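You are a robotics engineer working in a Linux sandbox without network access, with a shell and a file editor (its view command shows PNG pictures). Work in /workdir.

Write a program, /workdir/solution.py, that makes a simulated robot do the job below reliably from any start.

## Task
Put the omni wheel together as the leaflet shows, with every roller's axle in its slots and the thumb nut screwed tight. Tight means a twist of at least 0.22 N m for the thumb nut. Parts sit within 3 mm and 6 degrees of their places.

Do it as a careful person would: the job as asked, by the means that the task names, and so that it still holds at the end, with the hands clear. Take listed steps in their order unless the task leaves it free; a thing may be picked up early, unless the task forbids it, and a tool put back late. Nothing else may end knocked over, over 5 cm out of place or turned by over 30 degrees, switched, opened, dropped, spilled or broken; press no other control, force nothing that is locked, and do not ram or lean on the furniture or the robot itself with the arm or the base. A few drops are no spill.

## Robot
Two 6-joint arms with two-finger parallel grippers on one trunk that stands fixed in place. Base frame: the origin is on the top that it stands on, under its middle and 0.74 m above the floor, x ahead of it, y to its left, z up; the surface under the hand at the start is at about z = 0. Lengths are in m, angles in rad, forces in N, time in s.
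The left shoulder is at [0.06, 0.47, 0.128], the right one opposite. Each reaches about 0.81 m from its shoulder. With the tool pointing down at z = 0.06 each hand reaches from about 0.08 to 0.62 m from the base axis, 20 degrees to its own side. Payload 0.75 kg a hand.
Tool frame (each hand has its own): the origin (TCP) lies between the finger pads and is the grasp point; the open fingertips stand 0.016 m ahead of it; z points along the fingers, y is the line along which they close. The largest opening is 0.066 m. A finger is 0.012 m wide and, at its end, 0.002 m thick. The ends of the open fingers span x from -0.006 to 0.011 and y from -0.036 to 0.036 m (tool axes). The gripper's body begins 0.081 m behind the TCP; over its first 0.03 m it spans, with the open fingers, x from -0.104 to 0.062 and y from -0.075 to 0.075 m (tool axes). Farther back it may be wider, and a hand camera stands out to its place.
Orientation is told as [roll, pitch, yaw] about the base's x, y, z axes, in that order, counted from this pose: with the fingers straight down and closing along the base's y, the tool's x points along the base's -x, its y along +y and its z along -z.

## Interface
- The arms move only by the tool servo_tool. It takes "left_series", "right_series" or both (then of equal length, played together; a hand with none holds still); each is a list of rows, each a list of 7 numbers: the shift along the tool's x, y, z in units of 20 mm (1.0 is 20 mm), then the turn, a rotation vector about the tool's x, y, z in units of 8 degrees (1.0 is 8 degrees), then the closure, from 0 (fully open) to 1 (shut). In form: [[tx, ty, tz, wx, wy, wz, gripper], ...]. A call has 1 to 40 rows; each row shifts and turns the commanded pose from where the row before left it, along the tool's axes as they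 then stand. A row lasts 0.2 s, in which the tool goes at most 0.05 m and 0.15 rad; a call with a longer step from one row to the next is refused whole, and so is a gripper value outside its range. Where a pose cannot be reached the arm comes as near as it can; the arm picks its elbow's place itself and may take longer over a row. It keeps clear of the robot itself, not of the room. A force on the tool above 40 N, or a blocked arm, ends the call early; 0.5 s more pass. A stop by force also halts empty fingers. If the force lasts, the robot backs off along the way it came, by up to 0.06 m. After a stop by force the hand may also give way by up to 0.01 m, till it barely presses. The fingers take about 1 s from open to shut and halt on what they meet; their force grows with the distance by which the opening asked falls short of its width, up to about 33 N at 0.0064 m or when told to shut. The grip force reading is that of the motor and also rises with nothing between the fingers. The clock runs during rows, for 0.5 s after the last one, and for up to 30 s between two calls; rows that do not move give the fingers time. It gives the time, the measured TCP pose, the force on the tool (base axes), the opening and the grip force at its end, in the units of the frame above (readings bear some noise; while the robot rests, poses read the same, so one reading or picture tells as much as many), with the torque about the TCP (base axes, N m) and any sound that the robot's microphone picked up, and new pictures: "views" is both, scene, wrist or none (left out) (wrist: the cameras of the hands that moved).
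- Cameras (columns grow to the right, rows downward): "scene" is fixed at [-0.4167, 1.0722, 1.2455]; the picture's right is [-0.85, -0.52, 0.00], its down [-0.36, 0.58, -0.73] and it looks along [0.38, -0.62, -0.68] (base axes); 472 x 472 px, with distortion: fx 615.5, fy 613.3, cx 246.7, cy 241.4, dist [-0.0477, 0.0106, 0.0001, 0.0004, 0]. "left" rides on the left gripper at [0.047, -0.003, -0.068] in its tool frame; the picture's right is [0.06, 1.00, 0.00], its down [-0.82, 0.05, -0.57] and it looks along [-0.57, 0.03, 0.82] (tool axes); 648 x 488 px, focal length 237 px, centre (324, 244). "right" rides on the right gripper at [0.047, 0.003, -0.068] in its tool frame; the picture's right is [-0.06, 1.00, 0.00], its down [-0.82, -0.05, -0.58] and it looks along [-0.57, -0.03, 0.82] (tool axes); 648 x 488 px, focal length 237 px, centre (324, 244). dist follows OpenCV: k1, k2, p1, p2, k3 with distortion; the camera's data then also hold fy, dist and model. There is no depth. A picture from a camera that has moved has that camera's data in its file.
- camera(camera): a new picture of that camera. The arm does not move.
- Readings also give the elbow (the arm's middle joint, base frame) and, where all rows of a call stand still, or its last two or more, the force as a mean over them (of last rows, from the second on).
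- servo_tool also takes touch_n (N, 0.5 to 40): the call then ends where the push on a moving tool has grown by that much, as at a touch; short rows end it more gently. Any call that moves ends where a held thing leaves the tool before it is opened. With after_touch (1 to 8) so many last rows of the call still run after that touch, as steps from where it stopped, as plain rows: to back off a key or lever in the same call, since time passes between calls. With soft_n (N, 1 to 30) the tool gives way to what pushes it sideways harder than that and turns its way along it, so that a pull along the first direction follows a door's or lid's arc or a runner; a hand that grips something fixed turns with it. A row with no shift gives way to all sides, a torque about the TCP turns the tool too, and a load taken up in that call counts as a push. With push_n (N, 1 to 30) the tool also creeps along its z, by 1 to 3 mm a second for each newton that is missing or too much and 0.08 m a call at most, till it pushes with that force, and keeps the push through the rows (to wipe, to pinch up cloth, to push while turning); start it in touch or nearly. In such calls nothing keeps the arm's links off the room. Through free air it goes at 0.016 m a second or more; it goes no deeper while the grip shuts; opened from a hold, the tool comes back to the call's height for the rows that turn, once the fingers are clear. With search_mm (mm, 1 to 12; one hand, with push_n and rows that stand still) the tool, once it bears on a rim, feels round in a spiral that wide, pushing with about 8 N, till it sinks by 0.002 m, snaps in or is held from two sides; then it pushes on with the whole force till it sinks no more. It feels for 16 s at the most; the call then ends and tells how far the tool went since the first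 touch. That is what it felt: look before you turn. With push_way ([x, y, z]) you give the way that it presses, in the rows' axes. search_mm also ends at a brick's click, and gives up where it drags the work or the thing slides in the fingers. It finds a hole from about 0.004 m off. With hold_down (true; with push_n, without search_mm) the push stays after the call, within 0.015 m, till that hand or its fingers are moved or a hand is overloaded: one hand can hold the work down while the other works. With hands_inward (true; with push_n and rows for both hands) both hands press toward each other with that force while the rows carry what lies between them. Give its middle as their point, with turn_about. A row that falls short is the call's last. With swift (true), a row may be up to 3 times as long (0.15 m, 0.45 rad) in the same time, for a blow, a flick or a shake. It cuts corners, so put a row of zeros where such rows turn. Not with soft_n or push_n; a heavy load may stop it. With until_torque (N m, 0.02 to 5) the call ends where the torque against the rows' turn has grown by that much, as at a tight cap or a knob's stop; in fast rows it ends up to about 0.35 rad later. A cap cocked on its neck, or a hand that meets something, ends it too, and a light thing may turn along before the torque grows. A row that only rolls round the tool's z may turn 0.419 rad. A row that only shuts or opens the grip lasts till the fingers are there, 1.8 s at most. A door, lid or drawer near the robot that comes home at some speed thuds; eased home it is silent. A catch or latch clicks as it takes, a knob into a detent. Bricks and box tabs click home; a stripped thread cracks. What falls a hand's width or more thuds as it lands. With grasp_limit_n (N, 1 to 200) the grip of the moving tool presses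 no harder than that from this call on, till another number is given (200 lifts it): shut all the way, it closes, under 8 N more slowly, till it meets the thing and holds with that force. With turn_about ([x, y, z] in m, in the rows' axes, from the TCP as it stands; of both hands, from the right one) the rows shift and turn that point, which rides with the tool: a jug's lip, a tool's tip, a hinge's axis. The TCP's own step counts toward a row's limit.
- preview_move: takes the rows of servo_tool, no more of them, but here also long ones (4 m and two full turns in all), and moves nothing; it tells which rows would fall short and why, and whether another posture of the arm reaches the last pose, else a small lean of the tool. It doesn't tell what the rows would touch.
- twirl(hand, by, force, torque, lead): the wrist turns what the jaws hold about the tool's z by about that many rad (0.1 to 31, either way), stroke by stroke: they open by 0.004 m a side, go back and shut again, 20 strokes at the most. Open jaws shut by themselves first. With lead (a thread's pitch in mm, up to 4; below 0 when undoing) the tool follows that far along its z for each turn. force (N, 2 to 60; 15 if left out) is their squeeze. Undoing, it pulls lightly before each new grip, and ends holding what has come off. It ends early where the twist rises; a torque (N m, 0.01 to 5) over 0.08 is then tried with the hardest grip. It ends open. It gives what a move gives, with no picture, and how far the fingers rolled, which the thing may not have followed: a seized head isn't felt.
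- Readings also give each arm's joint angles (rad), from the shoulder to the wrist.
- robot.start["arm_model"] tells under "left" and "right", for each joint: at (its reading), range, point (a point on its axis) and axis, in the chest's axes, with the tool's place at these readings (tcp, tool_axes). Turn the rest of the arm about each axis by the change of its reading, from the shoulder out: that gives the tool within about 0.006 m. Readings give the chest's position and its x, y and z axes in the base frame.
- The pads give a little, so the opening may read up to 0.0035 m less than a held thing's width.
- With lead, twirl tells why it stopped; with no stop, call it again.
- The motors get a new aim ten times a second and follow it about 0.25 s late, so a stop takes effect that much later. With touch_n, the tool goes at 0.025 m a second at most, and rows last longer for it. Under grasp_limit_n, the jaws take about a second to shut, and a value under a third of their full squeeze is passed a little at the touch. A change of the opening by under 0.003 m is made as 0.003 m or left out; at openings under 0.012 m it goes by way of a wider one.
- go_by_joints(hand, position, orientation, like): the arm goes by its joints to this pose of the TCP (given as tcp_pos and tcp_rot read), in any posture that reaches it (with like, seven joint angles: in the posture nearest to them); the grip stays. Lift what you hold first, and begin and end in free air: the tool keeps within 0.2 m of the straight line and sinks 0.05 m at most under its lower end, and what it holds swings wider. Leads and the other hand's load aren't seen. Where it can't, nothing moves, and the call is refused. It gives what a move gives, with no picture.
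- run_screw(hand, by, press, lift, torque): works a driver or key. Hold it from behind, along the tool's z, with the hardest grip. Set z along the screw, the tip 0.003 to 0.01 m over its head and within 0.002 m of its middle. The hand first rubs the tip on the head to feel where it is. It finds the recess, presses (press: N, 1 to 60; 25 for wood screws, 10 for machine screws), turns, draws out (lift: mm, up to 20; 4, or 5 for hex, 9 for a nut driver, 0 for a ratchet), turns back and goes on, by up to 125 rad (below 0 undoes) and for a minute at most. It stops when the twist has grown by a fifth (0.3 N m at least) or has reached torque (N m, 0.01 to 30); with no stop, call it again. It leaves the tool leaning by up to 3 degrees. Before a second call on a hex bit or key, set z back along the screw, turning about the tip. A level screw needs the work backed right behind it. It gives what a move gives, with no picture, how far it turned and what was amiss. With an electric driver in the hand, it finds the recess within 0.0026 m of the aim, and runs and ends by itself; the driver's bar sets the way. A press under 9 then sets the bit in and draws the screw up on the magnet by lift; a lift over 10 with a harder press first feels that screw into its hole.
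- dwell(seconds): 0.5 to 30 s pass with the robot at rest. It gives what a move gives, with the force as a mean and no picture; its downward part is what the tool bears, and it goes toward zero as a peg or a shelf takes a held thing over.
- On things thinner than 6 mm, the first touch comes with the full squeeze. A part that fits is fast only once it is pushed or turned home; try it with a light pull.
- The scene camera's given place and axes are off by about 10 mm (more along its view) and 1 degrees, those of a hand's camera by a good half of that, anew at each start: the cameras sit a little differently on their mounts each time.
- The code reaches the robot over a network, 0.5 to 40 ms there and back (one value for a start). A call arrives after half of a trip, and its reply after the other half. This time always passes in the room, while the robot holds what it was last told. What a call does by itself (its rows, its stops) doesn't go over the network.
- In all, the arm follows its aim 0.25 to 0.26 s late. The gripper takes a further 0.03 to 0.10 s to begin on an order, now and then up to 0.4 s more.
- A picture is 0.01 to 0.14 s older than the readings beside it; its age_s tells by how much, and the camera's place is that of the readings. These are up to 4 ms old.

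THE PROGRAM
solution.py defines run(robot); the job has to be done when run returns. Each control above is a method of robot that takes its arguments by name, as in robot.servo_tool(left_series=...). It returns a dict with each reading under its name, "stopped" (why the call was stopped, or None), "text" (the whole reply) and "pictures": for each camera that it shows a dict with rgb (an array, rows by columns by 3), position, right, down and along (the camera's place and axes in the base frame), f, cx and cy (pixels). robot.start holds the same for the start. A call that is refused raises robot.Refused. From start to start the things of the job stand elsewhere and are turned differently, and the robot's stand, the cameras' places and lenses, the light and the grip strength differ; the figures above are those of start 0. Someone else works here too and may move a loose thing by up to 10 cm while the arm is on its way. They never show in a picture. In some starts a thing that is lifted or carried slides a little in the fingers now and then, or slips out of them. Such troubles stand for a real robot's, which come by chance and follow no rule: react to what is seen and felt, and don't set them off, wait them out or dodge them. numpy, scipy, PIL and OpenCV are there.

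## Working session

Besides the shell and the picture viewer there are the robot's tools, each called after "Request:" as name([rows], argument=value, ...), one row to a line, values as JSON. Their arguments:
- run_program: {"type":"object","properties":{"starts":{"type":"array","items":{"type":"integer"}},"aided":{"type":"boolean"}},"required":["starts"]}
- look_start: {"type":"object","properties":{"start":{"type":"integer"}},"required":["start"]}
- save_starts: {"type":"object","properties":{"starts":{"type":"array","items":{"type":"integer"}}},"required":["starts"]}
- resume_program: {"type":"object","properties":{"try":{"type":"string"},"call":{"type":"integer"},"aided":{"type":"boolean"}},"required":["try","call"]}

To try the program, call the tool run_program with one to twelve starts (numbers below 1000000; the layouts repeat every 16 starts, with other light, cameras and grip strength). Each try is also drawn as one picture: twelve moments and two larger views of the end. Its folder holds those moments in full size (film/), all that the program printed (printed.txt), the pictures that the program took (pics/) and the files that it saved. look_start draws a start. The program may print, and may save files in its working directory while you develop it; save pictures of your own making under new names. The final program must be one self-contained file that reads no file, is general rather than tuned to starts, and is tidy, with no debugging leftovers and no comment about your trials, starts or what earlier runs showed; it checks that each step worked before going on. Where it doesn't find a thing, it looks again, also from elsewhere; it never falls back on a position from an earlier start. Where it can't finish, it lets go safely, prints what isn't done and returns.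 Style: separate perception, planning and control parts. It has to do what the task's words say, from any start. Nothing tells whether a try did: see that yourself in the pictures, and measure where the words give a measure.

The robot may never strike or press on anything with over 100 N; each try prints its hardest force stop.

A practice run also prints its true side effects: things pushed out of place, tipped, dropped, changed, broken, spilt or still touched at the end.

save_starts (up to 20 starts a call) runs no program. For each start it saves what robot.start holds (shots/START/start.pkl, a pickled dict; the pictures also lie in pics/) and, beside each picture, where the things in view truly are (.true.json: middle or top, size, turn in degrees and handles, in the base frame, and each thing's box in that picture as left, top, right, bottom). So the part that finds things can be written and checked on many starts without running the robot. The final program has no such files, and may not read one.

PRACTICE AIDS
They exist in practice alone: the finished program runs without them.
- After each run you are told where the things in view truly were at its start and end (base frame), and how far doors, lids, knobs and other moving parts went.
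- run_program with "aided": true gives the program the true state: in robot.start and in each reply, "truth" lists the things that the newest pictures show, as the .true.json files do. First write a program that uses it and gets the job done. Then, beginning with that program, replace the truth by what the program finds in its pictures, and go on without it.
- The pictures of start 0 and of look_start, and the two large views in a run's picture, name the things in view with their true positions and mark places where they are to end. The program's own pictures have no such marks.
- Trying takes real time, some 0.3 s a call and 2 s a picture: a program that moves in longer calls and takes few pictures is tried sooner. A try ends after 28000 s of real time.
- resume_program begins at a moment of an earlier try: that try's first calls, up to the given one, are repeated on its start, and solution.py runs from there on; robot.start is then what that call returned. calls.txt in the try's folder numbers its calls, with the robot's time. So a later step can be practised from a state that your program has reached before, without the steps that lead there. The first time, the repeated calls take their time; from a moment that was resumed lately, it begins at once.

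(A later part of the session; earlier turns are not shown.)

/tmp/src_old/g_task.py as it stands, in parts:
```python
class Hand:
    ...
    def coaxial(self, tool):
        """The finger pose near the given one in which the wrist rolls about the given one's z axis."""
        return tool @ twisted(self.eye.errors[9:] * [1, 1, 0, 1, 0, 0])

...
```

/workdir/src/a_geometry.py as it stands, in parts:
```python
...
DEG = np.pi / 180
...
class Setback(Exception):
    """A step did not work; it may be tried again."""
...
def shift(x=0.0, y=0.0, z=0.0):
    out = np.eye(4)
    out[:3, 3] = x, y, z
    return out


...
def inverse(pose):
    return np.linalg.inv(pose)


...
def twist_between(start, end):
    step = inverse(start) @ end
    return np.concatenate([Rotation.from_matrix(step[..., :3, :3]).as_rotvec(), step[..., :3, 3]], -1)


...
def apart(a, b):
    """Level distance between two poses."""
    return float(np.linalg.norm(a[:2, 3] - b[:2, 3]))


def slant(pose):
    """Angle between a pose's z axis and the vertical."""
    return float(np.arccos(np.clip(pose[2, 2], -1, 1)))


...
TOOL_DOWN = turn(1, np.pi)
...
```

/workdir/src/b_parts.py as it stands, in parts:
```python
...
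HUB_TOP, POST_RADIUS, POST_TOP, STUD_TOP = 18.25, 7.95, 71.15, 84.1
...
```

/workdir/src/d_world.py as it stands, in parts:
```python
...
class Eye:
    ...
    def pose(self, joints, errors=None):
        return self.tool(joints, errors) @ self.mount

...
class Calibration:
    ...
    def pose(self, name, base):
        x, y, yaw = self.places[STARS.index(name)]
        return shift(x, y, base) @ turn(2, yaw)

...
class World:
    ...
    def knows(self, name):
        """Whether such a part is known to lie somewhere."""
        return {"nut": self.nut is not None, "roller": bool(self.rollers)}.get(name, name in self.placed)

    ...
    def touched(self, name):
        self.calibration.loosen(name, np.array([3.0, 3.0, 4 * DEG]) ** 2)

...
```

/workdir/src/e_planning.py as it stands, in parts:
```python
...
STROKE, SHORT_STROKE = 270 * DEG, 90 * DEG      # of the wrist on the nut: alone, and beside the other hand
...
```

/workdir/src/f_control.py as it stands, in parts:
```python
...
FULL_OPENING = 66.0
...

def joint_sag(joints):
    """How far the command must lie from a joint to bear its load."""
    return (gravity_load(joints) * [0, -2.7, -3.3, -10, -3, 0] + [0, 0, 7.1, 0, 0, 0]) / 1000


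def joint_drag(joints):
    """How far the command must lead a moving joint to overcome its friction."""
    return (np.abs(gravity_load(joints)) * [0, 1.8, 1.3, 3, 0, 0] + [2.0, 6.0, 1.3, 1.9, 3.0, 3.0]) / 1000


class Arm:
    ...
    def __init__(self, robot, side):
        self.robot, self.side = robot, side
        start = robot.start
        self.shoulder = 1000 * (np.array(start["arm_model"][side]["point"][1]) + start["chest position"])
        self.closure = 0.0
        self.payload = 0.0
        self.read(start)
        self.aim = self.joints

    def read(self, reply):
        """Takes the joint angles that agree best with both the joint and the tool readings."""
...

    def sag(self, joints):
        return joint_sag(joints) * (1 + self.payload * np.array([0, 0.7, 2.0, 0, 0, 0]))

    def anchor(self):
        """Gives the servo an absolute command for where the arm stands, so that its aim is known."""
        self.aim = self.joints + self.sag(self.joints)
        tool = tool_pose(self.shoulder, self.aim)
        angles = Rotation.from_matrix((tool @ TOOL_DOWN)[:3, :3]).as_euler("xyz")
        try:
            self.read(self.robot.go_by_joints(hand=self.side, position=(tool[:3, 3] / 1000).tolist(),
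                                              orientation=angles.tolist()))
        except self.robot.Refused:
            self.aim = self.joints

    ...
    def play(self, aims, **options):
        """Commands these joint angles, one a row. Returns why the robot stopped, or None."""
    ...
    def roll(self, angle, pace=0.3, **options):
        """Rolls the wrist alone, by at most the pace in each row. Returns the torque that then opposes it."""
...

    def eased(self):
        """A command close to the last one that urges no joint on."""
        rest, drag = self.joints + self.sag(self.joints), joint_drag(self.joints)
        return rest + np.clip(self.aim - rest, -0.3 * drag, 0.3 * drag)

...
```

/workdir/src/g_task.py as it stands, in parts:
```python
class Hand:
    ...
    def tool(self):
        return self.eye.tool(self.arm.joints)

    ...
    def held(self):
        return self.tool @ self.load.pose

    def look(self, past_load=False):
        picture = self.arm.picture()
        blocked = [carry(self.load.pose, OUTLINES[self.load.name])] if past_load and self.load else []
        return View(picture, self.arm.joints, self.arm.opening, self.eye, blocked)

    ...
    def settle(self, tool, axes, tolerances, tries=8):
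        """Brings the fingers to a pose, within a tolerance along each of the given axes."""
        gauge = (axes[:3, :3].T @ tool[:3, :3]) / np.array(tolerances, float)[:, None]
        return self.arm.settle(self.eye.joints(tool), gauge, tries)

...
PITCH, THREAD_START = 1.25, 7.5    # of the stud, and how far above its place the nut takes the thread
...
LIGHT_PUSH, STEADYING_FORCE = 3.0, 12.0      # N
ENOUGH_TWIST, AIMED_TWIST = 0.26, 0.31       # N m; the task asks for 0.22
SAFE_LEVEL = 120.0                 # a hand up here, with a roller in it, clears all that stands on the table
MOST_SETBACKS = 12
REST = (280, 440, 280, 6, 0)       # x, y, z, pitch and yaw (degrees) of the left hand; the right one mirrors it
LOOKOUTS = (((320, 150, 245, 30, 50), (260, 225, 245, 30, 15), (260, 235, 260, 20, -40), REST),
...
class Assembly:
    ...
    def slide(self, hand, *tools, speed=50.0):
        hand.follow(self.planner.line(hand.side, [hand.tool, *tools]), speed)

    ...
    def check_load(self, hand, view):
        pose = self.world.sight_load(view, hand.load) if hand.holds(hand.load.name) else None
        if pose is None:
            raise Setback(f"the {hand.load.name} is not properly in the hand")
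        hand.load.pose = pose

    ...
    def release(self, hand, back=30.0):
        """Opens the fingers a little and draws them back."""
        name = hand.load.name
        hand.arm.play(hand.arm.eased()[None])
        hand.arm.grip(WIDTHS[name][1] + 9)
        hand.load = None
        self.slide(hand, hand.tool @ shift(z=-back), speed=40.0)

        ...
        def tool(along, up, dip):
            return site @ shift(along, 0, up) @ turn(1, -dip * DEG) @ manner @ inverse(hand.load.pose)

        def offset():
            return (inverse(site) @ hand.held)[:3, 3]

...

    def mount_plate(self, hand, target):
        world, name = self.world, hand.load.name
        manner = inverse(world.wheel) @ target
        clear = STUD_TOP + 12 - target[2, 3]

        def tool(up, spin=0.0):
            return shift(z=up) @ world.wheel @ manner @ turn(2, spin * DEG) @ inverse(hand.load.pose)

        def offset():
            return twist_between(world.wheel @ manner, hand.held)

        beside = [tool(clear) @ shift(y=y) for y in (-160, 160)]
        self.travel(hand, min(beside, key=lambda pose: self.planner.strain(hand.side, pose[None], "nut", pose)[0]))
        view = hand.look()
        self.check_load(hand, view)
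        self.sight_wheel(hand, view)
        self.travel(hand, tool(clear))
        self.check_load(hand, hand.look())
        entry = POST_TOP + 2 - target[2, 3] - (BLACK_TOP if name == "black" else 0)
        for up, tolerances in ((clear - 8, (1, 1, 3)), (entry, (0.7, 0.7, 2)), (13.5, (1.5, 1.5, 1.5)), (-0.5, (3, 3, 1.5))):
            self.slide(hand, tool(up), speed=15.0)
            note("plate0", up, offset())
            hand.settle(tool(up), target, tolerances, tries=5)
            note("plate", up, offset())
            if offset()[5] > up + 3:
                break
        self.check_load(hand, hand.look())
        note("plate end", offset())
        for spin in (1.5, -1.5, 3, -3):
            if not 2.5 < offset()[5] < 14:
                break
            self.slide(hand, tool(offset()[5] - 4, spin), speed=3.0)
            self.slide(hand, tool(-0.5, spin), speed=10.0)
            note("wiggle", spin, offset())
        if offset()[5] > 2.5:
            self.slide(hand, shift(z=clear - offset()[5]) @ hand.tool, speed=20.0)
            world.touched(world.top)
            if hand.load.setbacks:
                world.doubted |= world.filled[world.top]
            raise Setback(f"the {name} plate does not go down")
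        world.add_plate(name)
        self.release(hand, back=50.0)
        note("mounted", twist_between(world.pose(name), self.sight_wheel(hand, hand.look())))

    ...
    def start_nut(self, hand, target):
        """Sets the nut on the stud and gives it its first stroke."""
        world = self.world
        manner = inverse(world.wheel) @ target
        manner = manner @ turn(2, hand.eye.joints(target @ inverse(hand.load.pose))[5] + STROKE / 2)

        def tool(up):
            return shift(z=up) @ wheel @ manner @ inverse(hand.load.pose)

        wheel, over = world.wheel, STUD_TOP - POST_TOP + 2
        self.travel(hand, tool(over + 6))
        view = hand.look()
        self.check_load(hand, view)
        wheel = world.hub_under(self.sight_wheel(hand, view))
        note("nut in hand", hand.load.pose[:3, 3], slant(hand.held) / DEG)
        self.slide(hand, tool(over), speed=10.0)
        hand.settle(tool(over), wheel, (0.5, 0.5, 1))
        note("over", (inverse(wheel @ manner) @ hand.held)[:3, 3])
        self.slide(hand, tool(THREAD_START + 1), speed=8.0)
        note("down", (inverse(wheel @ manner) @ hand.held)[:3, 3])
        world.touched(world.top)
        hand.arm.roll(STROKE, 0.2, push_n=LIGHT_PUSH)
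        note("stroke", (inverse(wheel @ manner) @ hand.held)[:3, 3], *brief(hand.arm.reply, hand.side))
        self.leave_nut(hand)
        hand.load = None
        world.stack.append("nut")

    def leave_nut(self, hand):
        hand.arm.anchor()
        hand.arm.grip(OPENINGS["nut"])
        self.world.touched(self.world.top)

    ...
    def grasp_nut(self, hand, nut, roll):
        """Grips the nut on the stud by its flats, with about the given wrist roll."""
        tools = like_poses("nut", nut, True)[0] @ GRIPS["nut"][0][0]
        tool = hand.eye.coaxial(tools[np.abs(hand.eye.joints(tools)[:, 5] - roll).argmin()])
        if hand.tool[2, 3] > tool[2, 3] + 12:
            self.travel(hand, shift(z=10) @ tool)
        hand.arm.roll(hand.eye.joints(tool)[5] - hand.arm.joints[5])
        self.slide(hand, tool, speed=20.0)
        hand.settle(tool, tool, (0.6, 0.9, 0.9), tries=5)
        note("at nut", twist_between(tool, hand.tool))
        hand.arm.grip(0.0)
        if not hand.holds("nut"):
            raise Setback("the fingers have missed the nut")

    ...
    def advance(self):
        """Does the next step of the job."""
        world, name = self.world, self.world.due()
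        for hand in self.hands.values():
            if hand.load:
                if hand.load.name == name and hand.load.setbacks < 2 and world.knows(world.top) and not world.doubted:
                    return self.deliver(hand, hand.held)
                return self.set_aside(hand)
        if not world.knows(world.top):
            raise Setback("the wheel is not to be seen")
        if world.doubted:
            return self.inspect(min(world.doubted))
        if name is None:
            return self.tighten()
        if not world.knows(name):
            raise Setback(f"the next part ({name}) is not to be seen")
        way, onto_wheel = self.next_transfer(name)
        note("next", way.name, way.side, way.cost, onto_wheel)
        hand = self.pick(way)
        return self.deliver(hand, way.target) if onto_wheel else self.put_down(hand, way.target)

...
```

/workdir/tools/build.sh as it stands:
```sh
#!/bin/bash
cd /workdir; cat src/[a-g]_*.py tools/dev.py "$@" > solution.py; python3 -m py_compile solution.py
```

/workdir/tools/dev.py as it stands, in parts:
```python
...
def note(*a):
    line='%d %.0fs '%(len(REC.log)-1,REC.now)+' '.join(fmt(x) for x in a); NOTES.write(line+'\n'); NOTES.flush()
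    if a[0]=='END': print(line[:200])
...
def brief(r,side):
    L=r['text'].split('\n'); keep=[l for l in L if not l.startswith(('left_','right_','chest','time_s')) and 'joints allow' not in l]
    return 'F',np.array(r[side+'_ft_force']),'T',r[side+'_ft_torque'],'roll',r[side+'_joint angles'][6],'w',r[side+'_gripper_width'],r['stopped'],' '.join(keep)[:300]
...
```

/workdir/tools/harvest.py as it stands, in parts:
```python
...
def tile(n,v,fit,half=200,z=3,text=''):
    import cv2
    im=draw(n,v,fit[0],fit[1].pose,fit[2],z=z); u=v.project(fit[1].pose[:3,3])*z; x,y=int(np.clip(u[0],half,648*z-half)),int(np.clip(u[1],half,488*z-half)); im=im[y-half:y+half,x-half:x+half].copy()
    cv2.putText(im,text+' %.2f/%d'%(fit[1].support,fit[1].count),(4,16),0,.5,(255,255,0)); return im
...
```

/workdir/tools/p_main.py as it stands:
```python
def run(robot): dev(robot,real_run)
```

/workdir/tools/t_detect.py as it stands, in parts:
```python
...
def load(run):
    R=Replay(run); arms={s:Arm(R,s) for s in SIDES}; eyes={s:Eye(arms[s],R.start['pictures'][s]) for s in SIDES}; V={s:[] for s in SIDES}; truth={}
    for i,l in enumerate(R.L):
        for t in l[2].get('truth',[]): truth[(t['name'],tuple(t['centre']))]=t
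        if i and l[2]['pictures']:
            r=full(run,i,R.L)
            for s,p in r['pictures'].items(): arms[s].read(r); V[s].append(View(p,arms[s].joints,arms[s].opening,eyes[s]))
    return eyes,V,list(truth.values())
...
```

```bash
cd /workdir; ls runs | tail -12; ls runs/025* | head -30; for d in runs/025*; do echo == $d; grep -E "plate|wiggle|over|down|stroke|mounted|SETB|nut in" $d/notes.txt | cut -c1-150 | head -60; done | head -330
```

```text
021_start15
022_start15
023_start15
024_start15
025_start0
025_start1
025_start10
025_start12
025_start14
025_start2
025_start4
025_start6
runs/025_start0:
cal.pkl
calls.txt
film
film.png
loads.pkl
log.pkl
notes.txt
pics
printed.txt
solution.py
state_115.pkl
state_144.pkl
state_176.pkl
state_20.pkl
state_202.pkl
state_231.pkl
state_258.pkl
state_281.pkl
state_301.pkl
state_324.pkl
state_339.pkl
state_48.pkl
state_67.pkl
state_92.pkl

runs/025_start1:
cal.pkl
calls.txt
film
== runs/025_start0
155 326s plate0 69.85 [0.4 0.  0. ]deg [ 0.1  0.1 65.1]
159 329s plate 69.85 [ 0.6 -0.   0.1]deg [ 0.2  1.1 68.6]
160 332s plate0 54.90 [0.4 0.1 0.1]deg [ 0.4  0.4 50.1]
165 337s plate 54.90 [ 0.4 -0.2 -0.1]deg [ 0.1  0.5 52.4]
166 342s plate0 13.50 [ 0.2 -0.   0. ]deg [0.2 0.5 9.3]
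170 346s plate 13.50 [-0.1 -0.3 -0.1]deg [ 1.3 -0.7 14.6]
171 349s plate0 -0.50 [-0.   0.1 -0.1]deg [ 0.9 -0.2  0.1]
171 349s plate -0.50 [-0.   0.1 -0.1]deg [ 0.9 -0.2  0.1]
172 349s plate end [ 0.   0.3 -0.1]deg [ 0.8 -0.1  0.1]
176 356s mounted [ 0.3  0.1 -0.1]deg [ 0.2 -0.8  0.1]
312 622s plate0 40.30 [-0.1 -0.2  0.2]deg [-0.4 -0.1 36.2]
316 626s plate 40.30 [-0.2 -0.2  0.2]deg [-0.2 -0.6 37.4]
317 630s plate0 14.05 [-0.2 -0.1  0.1]deg [ 0.3 -0.7 13. ]
317 630s plate 14.05 [-0.2 -0.1  0.1]deg [ 0.3 -0.7 13. ]
318 632s plate0 13.50 [ 0.3 -0.1  0.2]deg [ 0.1  1.2 12.9]
318 632s plate 13.50 [ 0.3 -0.1  0.2]deg [ 0.1  1.2 12.9]
319 635s plate0 -0.50 [ 0.  -0.1  0.1]deg [ 0.4 -0.2  0.6]
319 635s plate -0.50 [ 0.  -0.1  0.1]deg [ 0.4 -0.2  0.6]
320 636s plate end [-0.1 -0.2  0.1]deg [ 0.5 -0.2  0.7]
324 642s mounted [0.2 0.1 0.1]deg [-0.6 -0.3  0.3]
334 671s nut in hand [-2.4 -0.3 21.3] 18.56
335 674s over [ 0.4  0.3 14.9]
336 677s down [-1.5 -0.4 12.5]
337 683s stroke [-1.8 -1.7  8.9] F [-1.6  1.9  6.3] T [-0.39, 0.05, -0.03] roll 2.56 w 0.03 None 
347 702s stroke F [ 8.5 15.4 12.9] T [-0.56, 0.2, 0.1] roll 2.30 w 0.03 None 
354 716s stroke F [0.3 1.5 6. ] T [-0.25, 0.1, 0.07] roll 2.29 w 0.03 None 
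365 736s stroke F [ 4.7 10.1 11. ] T [-0.37, 0.33, 0.05] roll 2.28 w 0.03 None 
373 754s stroke F [ 6.9 11.  18.7] T [-0.53, 0.27, 0.07] roll 2.27 w 0.03 None 
383 772s stroke F [1.5 2.9 3.7] T [-0.33, -0.04, 0.11] roll 2.27 w 0.03 None 
391 788s stroke F [ 9.6 19.3 13.4] T [-0.42, 0.4, 0.08] roll 2.26 w 0.03 None 
403 816s stroke F [-1.4 -0.8  9. ] T [-0.12, 0.07, 0.08] roll 2.25 w 0.03 None 
414 836s stroke F [-11.3 -21.6   0.4] T [0.53, -0.21, 0.06] roll 1.11 w 0.03 None 
== runs/025_start1
177 372s plate0 69.85 [-0.1  0.1 -0.1]deg [ 0.3  0.7 68.4]
177 372s plate 69.85 [-0.1  0.1 -0.1]deg [ 0.3  0.7 68.4]
178 375s plate0 54.90 [-0.6 -0.1 -0.1]deg [ 0.3  0.2 50.7]
183 379s plate 54.90 [-0.5  0.1 -0.2]deg [ 0.5 -0.5 52.8]
184 384s plate0 13.50 [-0.3 -0.1 -0.1]deg [ 0.4  0.2 10.5]
189 389s plate 13.50 [-0.4  0.  -0.2]deg [ 0.2 -0.1 11.7]
190 392s plate0 -0.50 [-0.2  0.1 -0.2]deg [-0.2  0.5  0. ]
190 392s plate -0.50 [-0.2  0.1 -0.2]deg [-0.2  0.5  0. ]
191 393s plate end [-0.1  0.3 -0.2]deg [-0.3  0.5  0. ]
195 399s mounted [-0.   0.3 -0.2]deg [-0.2  0.6  0.2]
339 663s SETBACK the black is not properly in the hand
362 726s plate0 40.30 [-0.1  0.3  0. ]deg [-3.  -0.1 38.6]
364 728s plate 40.30 [ 0.2 -0.2 -0.1]deg [-0.3 -0.1 42.2]
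365 732s plate0 14.05 [ 0.1  0.1 -0. ]deg [-2.1  0.2 12.5]
370 737s plate 14.05 [ 0.2 -0.1 -0.1]deg [-0.9 -0.3 12.4]
371 739s plate0 13.50 [0.1 0.1 0.1]deg [-2.   0.1 12.6]
372 740s plate 13.50 [ 0.2 -0.1  0.1]deg [-1.1  0.6 13.9]
373 743s plate0 -0.50 [ 0.3 -0.6  0.2]deg [0.3 0.1 4.2]
374 744s plate -0.50 [ 0.2 -0.4  0.1]deg [-0.8 -0.6  0.2]
375 745s plate end [ 0.2 -0.  -0.8]deg [-0.8 -0.6  0.6]
379 751s mounted [-0.1  0.  -0.7]deg [-0.5 -0.9 -0. ]
389 774s nut in hand [-0.7  0.2 20.7] 0.54
398 784s over [ 0.8  0.2 12.4]
399 787s down [ 1.1  0.1 12.5]
400 792s stroke [-0.  -1.1  6.9] F [ 7.3 12.8 15. ] T [-0.65, 0.17, 0.09] roll 2.35 w 0.03 None 
407 810s stroke F [ 7.1 16.3 18.1] T [-0.65, 0.4, 0.06] roll 2.36 w 0.03 None 
418 831s stroke F [ 5.3 14.7 16.8] T [-0.76, 0.36, 0.09] roll 2.33 w 0.03 None 
425 848s stroke F [-3.1 -5.9  6.2] T [0.04, -0.02, 0.09] roll 2.33 w 0.03 None 
434 866s stroke F [0.7 4.2 7.5] T [-0.32, 0.01, 0.09] roll 2.31 w 0.03 None 
443 883s stroke F [ 6.1 12.5 15.1] T [-0.77, 0.26, 0.05] roll 2.31 w 0.03 None 
454 905s stroke F [ 5.5 13.5 10.6] T [-0.69, 0.13, 0.05] roll 2.30 w 0.03 None 
462 924s stroke F [ -5.1 -14.9   1.8] T [0.4, -0.23, 0.03] roll 2.39 w 0.03 None 
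== runs/025_start10
187 369s SETBACK the right arm was stopped: stopped in row 9 (right hand): the held thing left the tool; the commanded pose is now the measured one
219 450s plate0 69.85 [-0.3  0.2  0. ]deg [ 0.5 -0.3 67.1]
219 450s plate 69.85 [-0.3  0.2  0. ]deg [ 0.5 -0.3 67.1]
220 453s plate0 54.90 [-0.1  0.  -0.1]deg [ 0.1 -0.5 55.6]
220 453s plate 54.90 [-0.1  0.  -0.1]deg [ 0.1 -0.5 55.6]
221 458s plate0 13.50 [-0.3  0.2  0.1]deg [-0.4  0.3 10.3]
225 462s plate 13.50 [ 0.   0.2 -0. ]deg [-0.2  0.3 13. ]
226 465s plate0 -0.50 [-0.2  0.2  0.1]deg [0.2 0.3 0.2]
226 465s plate -0.50 [-0.2  0.2  0.1]deg [0.2 0.3 0.2]
227 466s plate end [0.1 0.1 0.1]deg [0.3 0.5 0.3]
231 472s mounted [ 0.1 -0.   0.1]deg [ 0.7 -0.   0.2]
369 737s plate0 40.30 [ 0.1 -0.3  0. ]deg [ 1.7 -0.4 44.7]
372 740s plate 40.30 [0.4 0.4 0. ]deg [-1.2  1.  41.3]
373 744s plate0 14.05 [0.2 0.3 0. ]deg [ 0.7  0.3 12.9]
376 746s plate 14.05 [0.7 0.3 0.1]deg [-0.4  0.3 12.2]
377 749s plate0 13.50 [0.1 0.2 0.1]deg [ 0.  -0.5 12. ]
378 750s plate 13.50 [0.1 0.3 0.1]deg [-0.2 -0.2 12.1]
379 752s plate0 -0.50 [ 0.1  0.1 -0.1]deg [0.1 0.  0.3]
379 752s plate -0.50 [ 0.1  0.1 -0.1]deg [0.1 0.  0.3]
380 753s plate end [ 0.1  0.1 -0.1]deg [0.1 0.  0.3]
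384 760s mounted [ 0.2  0.  -0. ]deg [0.2 0.1 0.3]
395 790s nut in hand [-3.9 -0.6 21.2] 21.27
401 798s over [ 0.3  0.1 14.1]
402 801s down [-0.4 -1.2 12.5]
403 806s stroke [-4.3  1.  13. ] F [-2.4 -1.7  7.3] T [-0.16, 0.04, -0.02] roll 2.64 w 0.03 None 
406 809s SETBACK the nut is not on the stud
445 915s SETBACK the nut is not on the stud
483 1017s SETBACK the nut is not on the stud
522 1120s SETBACK the nut is not on the stud
560 1219s SETBACK the nut is not on the stud
598 1322s SETBACK the nut is not on the stud
636 1425s SETBACK the nut is not on the stud
674 1527s SETBACK the nut is not on the stud
712 1630s SETBACK the nut is not on the stud
750 1733s SETBACK the nut is not on the stud
788 1836s SETBACK the nut is not on the stud
826 1939s SETBACK the nut is not on the stud
== runs/025_start12
145 308s SETBACK the blue is not where it was
166 365s SETBACK the blue is not where it was
187 421s SETBACK the blue is not where it was
208 476s SETBACK the blue is not where it was
229 533s SETBACK the blue is not where it was
250 589s SETBACK the blue is not where it was
271 646s SETBACK the blue is not where it was
292 702s SETBACK the blue is not where it was
313 758s SETBACK the blue is not where it was
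334 814s SETBACK the blue is not where it was
355 870s SETBACK the blue is not where it was
376 927s SETBACK the blue is not where it was
397 983s SETBACK the blue is not where it was
== runs/025_start14
175 350s plate0 69.85 [ 0.7 -0.1  0.2]deg [ 0.7  0.2 60.7]
180 355s plate 69.85 [-0.3 -0.  -0. ]deg [-0.6 -1.3 68.9]
181 358s plate0 54.90 [ 0.3 -0.1 -0. ]deg [ 0.6  0.9 51. ]
184 361s plate 54.90 [-0.2 -0.  -0. ]deg [ 0.3 -0.7 54.2]
185 366s plate0 13.50 [-0.1  0.1  0.4]deg [-0.1  0.2 10.8]
190 371s plate 13.50 [-0.2  0.3  0.4]deg [-0.4  0.  12.2]
191 374s plate0 -0.50 [0.1 0.2 0.2]deg [-0.2 -0.3  3.3]
196 378s plate -0.50 [-0.   0.5  0.4]deg [-0.1 -0.3  3.1]
197 379s plate end [-0.1 -0.1 -2.2]deg [ 0.1 -0.4  0.4]
201 386s mounted [-0.1 -0.1 -2.3]deg [-0.  -0.3  0.3]
366 678s plate0 40.30 [ 0.3  0.2 -0.2]deg [-1.5  2.1 40.3]
368 680s plate 40.30 [ 0.2 -0.1 -0.1]deg [-0.8  0.4 38.6]
369 684s plate0 14.05 [-0.4 -0.3  0.2]deg [-0.4  1.1  9.8]
374 689s plate 14.05 [-0.2 -0.3  0.5]deg [-0.9  0.6 13. ]
375 691s plate0 13.50 [-0.1  0.   0.1]deg [-1.1  0.9 11.4]
378 694s plate 13.50 [0.  0.1 0.1]deg [-1.2  1.  12.5]
379 697s plate0 -0.50 [0.4 1.2 0. ]deg [-4.1  1.5 11.4]
384 702s plate -0.50 [-0.7  2.1 -0.7]deg [-4.7  1.   9.9]
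385 702s plate end [-0.2 -4.6 -1.1]deg [-1.3  2.  11.9]
387 711s wiggle 1.50 [0.2 1.2 1.4]deg [-2.8  1.8 11.5]
389 718s wiggle -1.50 [ 0.3  1.3 -1.6]deg [-3.2  1.4 11.6]
391 725s wiggle 3 [0.4 1.4 3. ]deg [-4.8  2.  11.4]
393 733s wiggle -3 [ 0.4  1.4 -2.9]deg [-4.5  2.3 11.5]
394 737s SETBACK the black plate does not go down
416 792s plate0 40.30 [0.1 0.2 0.4]deg [-0.9 -0.6 42. ]
416 792s plate 40.30 [0.1 0.2 0.4]deg [-0.9 -0.6 42. ]
417 796s plate0 14.05 [-0.2 -0.1  0.1]deg [-1.  -0.3 11.5]
420 799s plate 14.05 [-0.3 -0.3  0.3]deg [-0.1 -0.1 13.2]
421 801s plate0 13.50 [ 0. -0. -0.]deg [-1.1  1.5 13.8]
423 803s plate 13.50 [-0.5 -0.4 -0. ]deg [ 0.6 -0.8 12.3]
424 806s plate0 -0.50 [-0.2 -0.3  0.4]deg [-0.8 -0.1  0.3]
424 806s plate -0.50 [-0.2 -0.3  0.4]deg [-0.8 -0.1  0.3]
425 807s plate end [-0.2  0.   0.4]deg [-1.1 -0.1  1.4]
429 813s mounted [ 0.1 -0.   0.3]deg [ 0.7  0.3 -0. ]
440 843s nut in hand [-1.8 -0.1 21. ] 15.36
449 853s over [ 0.8  0.9 14.6]
450 856s down [-0.8 -2.  13.7]
451 862s stroke [-14.7   0.8  12.4] F [ 2.8 -1.2 13.1] T [-0.42, 0.34, 0.04] roll 2.47 w 0.03 None 
454 866s SETBACK the nut is not on the stud
493 969s SETBACK the nut is not on the stud
531 1071s SETBACK the nut is not on the stud
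570 1177s SETBACK the nut is not on the stud
573 1181s SETBACK the left arm was stopped: stopped in row 3 (left hand): the force on the tool passed its limit at 40 N (the readings are from after 
611 1285s SETBACK the nut is not on the stud
649 1390s SETBACK the nut is not on the stud
688 1496s SETBACK the nut is not on the stud
726 1600s SETBACK the nut is not on the stud
729 1604s SETBACK the left arm was stopped: stopped in row 3 (left hand): the force on the tool passed its limit at 40 N (the readings are from after 
767 1708s SETBACK the nut is not on the stud
806 1815s SETBACK the nut is not on the stud
== runs/025_start2
150 327s plate0 69.85 [-0.1 -0.1 -0.1]deg [ 0.2 -0.  69.3]
150 327s plate 69.85 [-0.1 -0.1 -0.1]deg [ 0.2 -0.  69.3]
151 330s plate0 54.90 [ 0.2  0.  -0.1]deg [-0.1  0.5 52.3]
153 332s plate 54.90 [ 0.1 -0.1 -0.1]deg [ 0.1  0.1 53. ]
154 337s plate0 13.50 [ 0.2  0.1 -0. ]deg [ 0.1  0.4 11.6]
157 340s plate 13.50 [ 0.1  0.1 -0. ]deg [-0.   0.  12.1]
158 343s plate0 -0.50 [ 0.  0. -0.]deg [-0.1 -0.2  0.1]
158 343s plate -0.50 [ 0.  0. -0.]deg [-0.1 -0.2  0.1]
159 343s plate end [ 0.1 -0.1  0. ]deg [ 0.  -0.1  0.1]
163 350s mounted [-0.1 -0.   0. ]deg [0.2 0.1 0. ]
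297 594s SETBACK the black is not where it was
318 650s SETBACK the black is not where it was
339 706s SETBACK the black is not where it was
360 762s SETBACK the black is not where it was
381 819s SETBACK the black is not where it was
402 875s SETBACK the black is not where it was
423 931s SETBACK the black is not where it was
444 988s SETBACK the black is not where it was
465 1044s SETBACK the black is not where it was
486 1099s SETBACK the black is not where it was
507 1155s SETBACK the black is not where it was
528 1209s SETBACK the black is not where it was
549 1263s SETBACK the black is not where it was
== runs/025_start4
185 373s plate0 69.85 [ 0.6 -0.  -0. ]deg [-0.8  1.1 64.4]
190 377s plate 69.85 [ 0.3 -0.2 -0.1]deg [ 1.   0.5 66.3]
191 380s plate0 54.90 [ 0.3  0.2 -0.1]deg [-0.4  0.1 51.4]
196 385s plate 54.90 [ 0.2  0.3 -0.1]deg [-0.8 -0.  52.8]
197 390s plate0 13.50 [ 0.4  0.1 -0.1]deg [ 0.4 -0.4  8.8]
199 392s plate 13.50 [ 0.4 -0.  -0.1]deg [ 0.6 -0.3 11.9]
200 395s plate0 -0.50 [-0.2 -0.   0.2]deg [ 0.6 -1.5  0.3]
200 395s plate -0.50 [-0.2 -0.   0.2]deg [ 0.6 -1.5  0.3]
201 396s plate end [0.  0.  0.1]deg [ 0.7 -1.1  0.3]
205 402s mounted [-0.1  0.1  0.1]deg [1.2 0.3 0. ]
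345 671s plate0 40.30 [ 0.5 -0.1  0.1]deg [ 0.6  2.6 37.7]
347 673s plate 40.30 [0.2 0.  0.2]deg [ 0.3  0.9 40.4]
348 677s plate0 14.05 [ 0.3 -0.   0.1]deg [ 0.5  1.4 11.1]
352 681s plate 14.05 [0.  0.1 0.1]deg [ 0.3  0.7 13.3]
353 683s plate0 13.50 [ 0.2 -0.1  0. ]deg [ 0.8  1.5 14.3]
353 683s plate 13.50 [ 0.2 -0.1  0. ]deg [ 0.8  1.5 14.3]
354 686s plate0 -0.50 [-0.1  0.2  0.3]deg [-0.1  0.3  0.2]
354 686s plate -0.50 [-0.1  0.2  0.3]deg [-0.1  0.3  0.2]
355 687s plate end [-0.1 -0.1  0.3]deg [0.1 0.4 0.2]
359 693s mounted [ 0.1 -0.   0.4]deg [-0.1 -0.2  0.5]
371 718s nut in hand [-0.7  0.  21. ] 0.87
380 728s over [-0.3  1.  17. ]
381 731s down [ 0.4  0.8 12.6]
382 737s stroke [ 0.  -0.3  6.5] F [0.5 1.2 3.9] T [0.02, -0.19, 0.06] roll 2.38 w 0.03 None 
393 759s stroke F [-0.6  0.1  8.2] T [-0.16, 0.02, 0.08] roll 2.39 w 0.03 None 
404 780s stroke F [ -9.7 -14.6   0.5] T [0.32, -0.44, 0.06] roll 2.39 w 0.03 None 
416 801s stroke F [1.9 4.2 7.5] T [-0.33, 0.09, 0.05] roll 2.36 w 0.03 None 
428 823s stroke F [ 9.1 14.5 18.3] T [-0.65, 0.39, 0.08] roll 2.37 w 0.03 None 
439 844s stroke F [-0.8 -0.3 11.5] T [-0.16, -0.01, 0.08] roll 2.36 w 0.03 None 
446 864s stroke F [ 2.4  4.4 12.9] T [-0.35, 0.1, 0.09] roll 2.35 w 0.03 None 
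455 880s stroke F [ 2.3  2.9 11.6] T [-0.37, 0.0, 0.07] roll 0.77 w 0.03 None 
492 949s SETBACK the right wrist was stopped: stopped in row 6 (right hand): the force on the tool passed its limit at 40 N (the readings are from aft
521 1021s stroke F [  7.3 -11.   10.9] T [0.41, 0.51, 0.04] roll -1.28 w 0.03 None stops so far: 1, the hardest at 40 N
== runs/025_start6
178 350s SETBACK the blue is not where it was
212 433s plate0 69.85 [-0.1  0.1  0. ]deg [-1.5 -0.9 69.2]
213 434s plate 69.85 [-0.1  0.2  0. ]deg [-1.1 -0.7 69.2]
214 438s plate0 54.90 [ 0.1 -0.1  0.2]deg [-0.  -0.2 51.8]
218 441s plate 54.90 [-0.1 -0.1  0.2]deg [-0.  -0.3 54.2]
219 446s plate0 13.50 [ 0.3 -0.   0. ]deg [-0.5 -0.6 10.8]
223 450s plate 13.50 [ 0.2 -0.1  0.1]deg [-0.6 -0.6 12.3]
224 453s plate0 -0.50 [-0.  -0.1 -0.1]deg [-0.8 -1.  -0. ]
224 453s plate -0.50 [-0.  -0.1 -0.1]deg [-0.8 -1.  -0. ]
225 454s plate end [-0.1 -0.1 -0.1]deg [-0.6 -1.1  0.5]
229 460s mounted [-0.2 -0.1 -0.1]deg [-0.5 -1.1  0.2]
384 738s plate0 40.30 [0.  0.  0.2]deg [-0.2  0.1 37.8]
384 738s plate 40.30 [0.  0.  0.2]deg [-0.2  0.1 37.8]
385 742s plate0 14.05 [ 0.3 -0.   0.1]deg [-0.1  0.7  9.4]
388 745s plate 14.05 [-0.7  0.2  0.1]deg [-0.1 -0.9 14.8]
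389 747s plate0 13.50 [ 0.2 -0.   0.2]deg [0.4 1.  9.5]
394 752s plate 13.50 [-0.6  0.4  0.3]deg [-0.8 -0.4 12.2]
395 755s plate0 -0.50 [-0.5  0.3  0.2]deg [-0.4  0.3  0.2]
395 755s plate -0.50 [-0.5  0.3  0.2]deg [-0.4  0.3  0.2]
396 755s plate end [-0.  -0.1  0.3]deg [-0.3  0.4  0.1]
400 762s mounted [ 0.  -0.1  0.3]deg [ 0.1 -0.7  0.1]
411 796s nut in hand [-1.3 -0.  19.5] 0.10
415 802s over [-0.   0.1 14.2]
416 805s down [-0.2  0.2  8.2]
417 811s stroke [-1.  -0.2  6.5] F [-0.1  1.4  5.8] T [0.27, 0.2, 0.12] roll -2.35 w 0.03 None 
427 830s stroke F [-1.2  3.4  6.1] T [-0.06, 0.15, 0.1] roll -2.31 w 0.03 None 
437 850s stroke F [ 3.9 -7.5 15.1] T [0.61, 0.35, 0.15] roll -2.29 w 0.03 None 
447 870s stroke F [ 2.5 -5.  13.2] T [0.54, 0.32, 0.16] roll -2.29 w 0.03 None 
457 890s stroke F [ 2.1 -8.5 12.3] T [0.59, 0.25, 0.11] roll -2.30 w 0.03 None 
467 910s stroke F [ 2.5 -7.8  7.8] T [0.52, 0.24, 0.16] roll -2.29 w 0.03 None 
476 930s stroke F [ 3.3 -9.  14.6] T [0.57, 0.28, 0.15] roll -2.29 w 0.03 None 
485 948s stroke F [ 0.3 -1.9  5.9] T [0.22, 0.4, 0.12] roll -1.00 w 0.03 None 
494 964s stroke F [0.  0.5 4.9] T [0.16, 0.33, 0.12] roll -1.24 w 0.03 None 
```

```bash
cd /workdir; cp -r src /tmp/src_before_026; python3 - <<'EOF'
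import re
p='src/g_task.py'; s=open(p).read()
old=s[s.index("        entry = POST_TOP + 2 - target[2, 3]"):s.index("        if offset()[5] > 2.5:\n            self.slide(hand, shift(z=clear")]
new='''        entry = POST_TOP + 3 - target[2, 3]
        for up in (clear - 8, entry, entry - 12, HOVER) if name == "blue" else (clear - 8, HOVER):
            self.slide(hand, tool(up), speed=15.0)
            note("plate0", up, offset())
            if offset()[5] > up + 7:
                break
            hand.settle(tool(up), target, (0.7, 0.7, 5), tries=5)
            note("plate", up, offset())
        else:
            self.slide(hand, tool(-0.5), speed=15.0)
            note("plate down", offset())
            if offset()[5] < 8:
                hand.settle(tool(-0.5), target, (3, 3, 1.5), tries=5)
                self.check_load(hand, hand.look())
        note("plate end", offset())
        for spin in (1.5, -1.5, 3, -3):
            if not 2.5 < offset()[5] < (14 if name == "blue" else 8):
                break
            self.slide(hand, tool(offset()[5] - 4, spin), speed=3.0)
            self.slide(hand, tool(-0.5, spin), speed=10.0)
            note("wiggle", spin, offset())
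'''
s=s.replace(old,new)
s=s.replace('''    def mount_plate(self, hand, target):
''','''    def mount_plate(self, hand, target):
        """Threads a plate over the stud and the post, and lowers it over the rollers."""
''')
s=s.replace('''SAFE_LEVEL = 120.0 ''','''HOVER = 19.0                       # a plate this far above its place is still clear of rollers and boss
SAFE_LEVEL = 120.0 ''')
old=s[s.index('        note("nut in hand"'):s.index("        self.leave_nut(hand)\n        hand.load = None")]
new='''        note("nut in hand", hand.load.pose[:3, 3], slant(hand.held) / DEG)
        askew = hand.eye.coaxial(np.eye(4)) @ hand.load.pose
        if slant(TOOL_DOWN @ askew) > 6 * DEG or np.linalg.norm(askew[:2, 3]) > 2.5:
            hand.load.setbacks = MOST_PER_GRIP
            raise Setback("the nut sits askew in the fingers")
        self.slide(hand, tool(over), speed=10.0)
        hand.settle(tool(over), wheel, (0.5, 0.5, 1))
        note("over", (inverse(wheel @ manner) @ hand.held)[:3, 3])
        self.slide(hand, tool(THREAD_START + 1), speed=8.0)
        note("down", (inverse(wheel @ manner) @ hand.held)[:3, 3])
        world.touched(world.top)
        hand.arm.roll(STROKE, 0.2, push_n=LIGHT_PUSH)
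        note("stroke", (inverse(wheel @ manner) @ hand.held)[:3, 3], *brief(hand.arm.reply, hand.side))
        hand.arm.anchor()
        if hand.held[2, 3] > target[2, 3] + THREAD_START + 3 or apart(hand.held, wheel) > 6:
            raise Setback("the nut does not take the thread")
'''
s=s.replace(old,new)
s=s.replace("MOST_SETBACKS = 12\n","MOST_SETBACKS, MOST_PER_GRIP = 12, 2\n")
s=s.replace('''                if hand.load.name == name and hand.load.setbacks < 2 and world.knows(world.top) and not world.doubted:
''','''                wanted = hand.load.name == name and hand.load.setbacks < MOST_PER_GRIP
                if wanted and world.knows(world.top) and not world.doubted:
''')
s=s.replace("        hand.arm.play(hand.arm.eased()[None])\n","        hand.arm.ease()\n")
s=s.replace('''        note("at nut", twist_between(tool, hand.tool))
''','''        note("at nut", twist_between(tool, hand.tool))
        hand.arm.ease()
''')
open(p,'w').write(s)
p='src/f_control.py'; s=open(p).read()
s=s.replace("        self.payload = 0.0\n","")
s=s[:s.index("    def sag(self, joints):")]+s[s.index("    def anchor(self):"):]
s=s.replace("self.sag(","joint_sag(")
s=s[:s.index("    def eased(self):")]+'''    def ease(self, **options):
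        """Brings the command so close to where the arm stands that it urges no joint on."""
        rest, drag = self.joints + joint_sag(self.joints), 0.3 * joint_drag(self.joints)
        self.play((rest + np.clip(self.aim - rest, -drag, drag))[None], **options)

    def grip(self, opening):
        self.closure = float(np.clip(1 - opening / FULL_OPENING, 0, 1))
        self.play(np.tile(self.aim, (2, 1)))

    def picture(self):
        self.ease(views="wrist")
        return self.reply["pictures"][self.side]

'''
open(p,'w').write(s)
EOF
grep -n "eased\|payload\|\.sag(" src/*.py tools/dev.py tools/t_plan.py tools/t_survey.py; tools/build.sh tools/p_main.py; cat tools/t_survey.py; cat tools/base.py | head -40
```

```text
from t_detect import *
import t_detect
def note(*a): pass
t_detect.note=note
TN={'hub':'wheel hub','blue':'blue hub plate','black':'black hub plate','nut':'thumb nut'}
for run in sorted(glob.glob('/workdir/runs/009*')+glob.glob('/workdir/runs/010*')):
    eyes,V,truth=load(run); t=time.time()
    for s in SIDES:
        eyes[s].mount=find_mount(V[s]); eyes[s].table_tint=find_table_tint(V[s])
    A=V['left']+V['right']; w=World(list(eyes.values())); miss=w.survey(A); print(run[-8:],miss,'%.1f s'%(time.time()-t),end=' ')
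    for n in TN:
        T=[t for t in truth if t['name']==TN[n]][0]
        if n in w.placed or (n=='nut' and w.nut is not None): p=w.pose(n); print(n,(p[:2,3]-1000*np.array(T['centre'][:2])).round(0),round(wrap(heading(p[:,0])-T['yaw']*DEG,STEP/2)/DEG,1),end=' ')
    R=[t for t in truth if t['name']=='roller']; e=[]
    for r in w.rollers:
        T=min(R,key=lambda t:np.linalg.norm(1000*np.array(t['centre'][:2])-r[:2,3])); e.append((np.linalg.norm(1000*np.array(T['centre'][:2])-r[:2,3]),wrap(heading(r[:,0])-T['yaw']*DEG-np.pi/2,np.pi)/DEG))
    print('\n   rollers',np.round(e,0).T.tolist(),'leaflet',w.leaflet[:2,3].round(0),round(heading(w.leaflet[:,0])/DEG,1),[(round(t['centre'][0]*1000-96.5),t['centre'][1]*1000,t['yaw']+90) for t in truth if 'leaf' in t['name']])
import numpy as np, pickle, json, time
from scipy.spatial.transform import Rotation as Rot
R0 = np.diag([-1.0, 1.0, -1.0])
def rpy2R(rpy): return Rot.from_euler('xyz', rpy).as_matrix() @ R0
def R2rpy(R): return Rot.from_matrix(R @ R0).as_euler('xyz')
def down(yaw, pitch=0.0, roll=0.0): return rpy2R([roll, pitch, yaw])
class Arm:
    def __init__(s, robot, side, log):
        s.robot, s.side, s.log = robot, side, log
        s.r = robot.start
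        s.cp = np.array(s.r[side+'_tcp_pos']); s.cR = rpy2R(s.r[side+'_tcp_rot']); s.g = 0.0
    @property
    def p(s): return np.array(s.r[s.side+'_tcp_pos'])
    @property
    def R(s): return rpy2R(s.r[s.side+'_tcp_rot'])
    def rows(s, p, R, g=None, step=0.03, astep=0.12, n=None, hold=0):
        p = np.array(p, float)
        rv = Rot.from_matrix(s.cR.T @ R).as_rotvec()
        if n is None: n = max(1, int(np.ceil(max(np.linalg.norm(p-s.cp)/step, np.linalg.norm(rv)/astep))))
        if g is not None: s.g = g
        rows = []; d = (p-s.cp)/n; Rk = s.cR
        for k in range(n):
            rows.append([*(Rk.T@d/0.02), *(rv/n/np.radians(8)), s.g])
            Rk = Rk @ Rot.from_rotvec(rv/n).as_matrix()
        rows += [[0,0,0,0,0,0,s.g]]*hold
        s.cp, s.cR = p, R
        return [[float(v) for v in r] for r in rows]
    def go(s, p, R, g=None, views=None, step=0.03, astep=0.12, n=None, hold=0, tag='', **kw):
        rows = s.rows(p, R, g, step, astep, n, hold)
        while rows:
            a = {s.side+'_series': rows[:40]}; rows = rows[40:]
            if views and not rows: a['views'] = views
            s.r = s.robot.servo_tool(**a, **kw)
        s.report(tag)
        return s.r
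    def report(s, tag=''):
        r = s.r; sd = s.side
        print(tag, sd, 't', r['time_s'], 'cmd', np.round(s.cp,4), 'err mm', np.round((s.p-s.cp)*1000,1), 'rot err deg', np.round(np.degrees(Rot.from_matrix(s.R@s.cR.T).as_rotvec()),2), 'F', r[sd+'_ft_force'], 'T', r[sd+'_ft_torque'], 'w', r[sd+'_gripper_width'], r[sd+'_finger_force'], 'stop', r['stopped'])
        s.log.append(dict(tag=tag, side=sd, cp=s.cp.copy(), cR=s.cR.copy(), r=r))
```

```bash
cd /workdir/tools; timeout 500 python3 t_survey.py 2>&1 | cut -c1-200 | head -24
```

```text
9_start6 [] 5.8 s hub [-5. -4.] 0.2 blue [-5. -3.] -0.5 black [-5. -2.] 0.1 nut [-5. -3.] -8.0 
   rollers [[5.0, 5.0, 6.0, 6.0, 6.0, 5.0, 6.0, 6.0, 6.0, 6.0], [1.0, -0.0, -2.0, -1.0, 0.0, 0.0, -0.0, 1.0, 0.0, -0.0]] leaflet [394.  10.] -1.2 [(392, 20.0, 1.0)]
0_start1 [] 6.6 s hub [-3.  2.] 0.5 blue [-4.  1.] 0.1 black [-3. -1.] -0.4 nut [-4.  1.] 0.9 
   rollers [[5.0, 4.0, 4.0, 5.0, 4.0, 4.0, 4.0, 4.0, 5.0, 3.0], [-1.0, 1.0, 0.0, 0.0, -0.0, 0.0, -1.0, 1.0, 0.0, -5.0]] leaflet [511.  41.] -2.8 [(510, 34.0, -1.0)]
_start10 [] 4.9 s hub [-1.  4.] -0.1 blue [-2.  3.] 0.8 black [3. 3.] 0.5 nut [1. 3.] 7.2 
   rollers [[4.0, 4.0, 3.0, 3.0, 3.0, 3.0, 3.0, 3.0, 2.0, 4.0], [1.0, 0.0, 0.0, 1.0, 0.0, 1.0, -2.0, 1.0, 2.0, 0.0]] leaflet [ 529. -102.] 1.0 [(518, -107.0, 0.0)]
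_start13 [] 4.8 s hub [2. 1.] 0.3 blue [2. 3.] 0.3 black [1. 3.] -0.1 nut [1. 2.] -7.9 
   rollers [[3.0, 2.0, 4.0, 2.0, 3.0, 3.0, 4.0, 2.0, 3.0, 3.0], [1.0, -0.0, 0.0, 1.0, 0.0, -0.0, 2.0, 0.0, -0.0, 1.0]] leaflet [518.  28.] -0.0 [(512, 21.0, 2.0)]
_start14 [] 8.5 s hub [ 4. -2.] -0.3 blue [ 3. -1.] 0.1 black [2. 0.] 0.4 nut [ 3. -0.] 1.7 
   rollers [[3.0, 3.0, 4.0, 3.0, 3.0, 4.0, 3.0, 2.0, 2.0, 2.0], [0.0, 1.0, 0.0, 0.0, 0.0, 1.0, -0.0, 3.0, 0.0, 2.0]] leaflet [504.  -6.] 4.6 []
0_start4 [] 5.3 s hub [1. 2.] 0.2 blue [1. 2.] -0.4 black [1. 1.] -0.0 nut [2. 2.] -3.2 
   rollers [[2.0, 4.0, 3.0, 3.0, 2.0, 3.0, 3.0, 4.0, 4.0, 3.0], [1.0, 1.0, 1.0, 1.0, -1.0, 0.0, 0.0, 5.0, 1.0, -2.0]] leaflet [497. -33.] 4.8 [(490, -23.0, 2.0)]
0_start9 [] 5.6 s hub [-9.  4.] 0.9 blue [-6. -6.] -0.9 black [-6.  3.] 1.0 nut [-10.  -6.] -16.1 
   rollers [[10.0, 9.0, 9.0, 10.0, 12.0, 9.0, 9.0, 9.0, 10.0, 10.0], [-0.0, -0.0, -3.0, -0.0, -2.0, 0.0, 1.0, 1.0, -0.0, 1.0]] leaflet [507.  83.] -0.2 [(510, 84.0, -1.0)]
```

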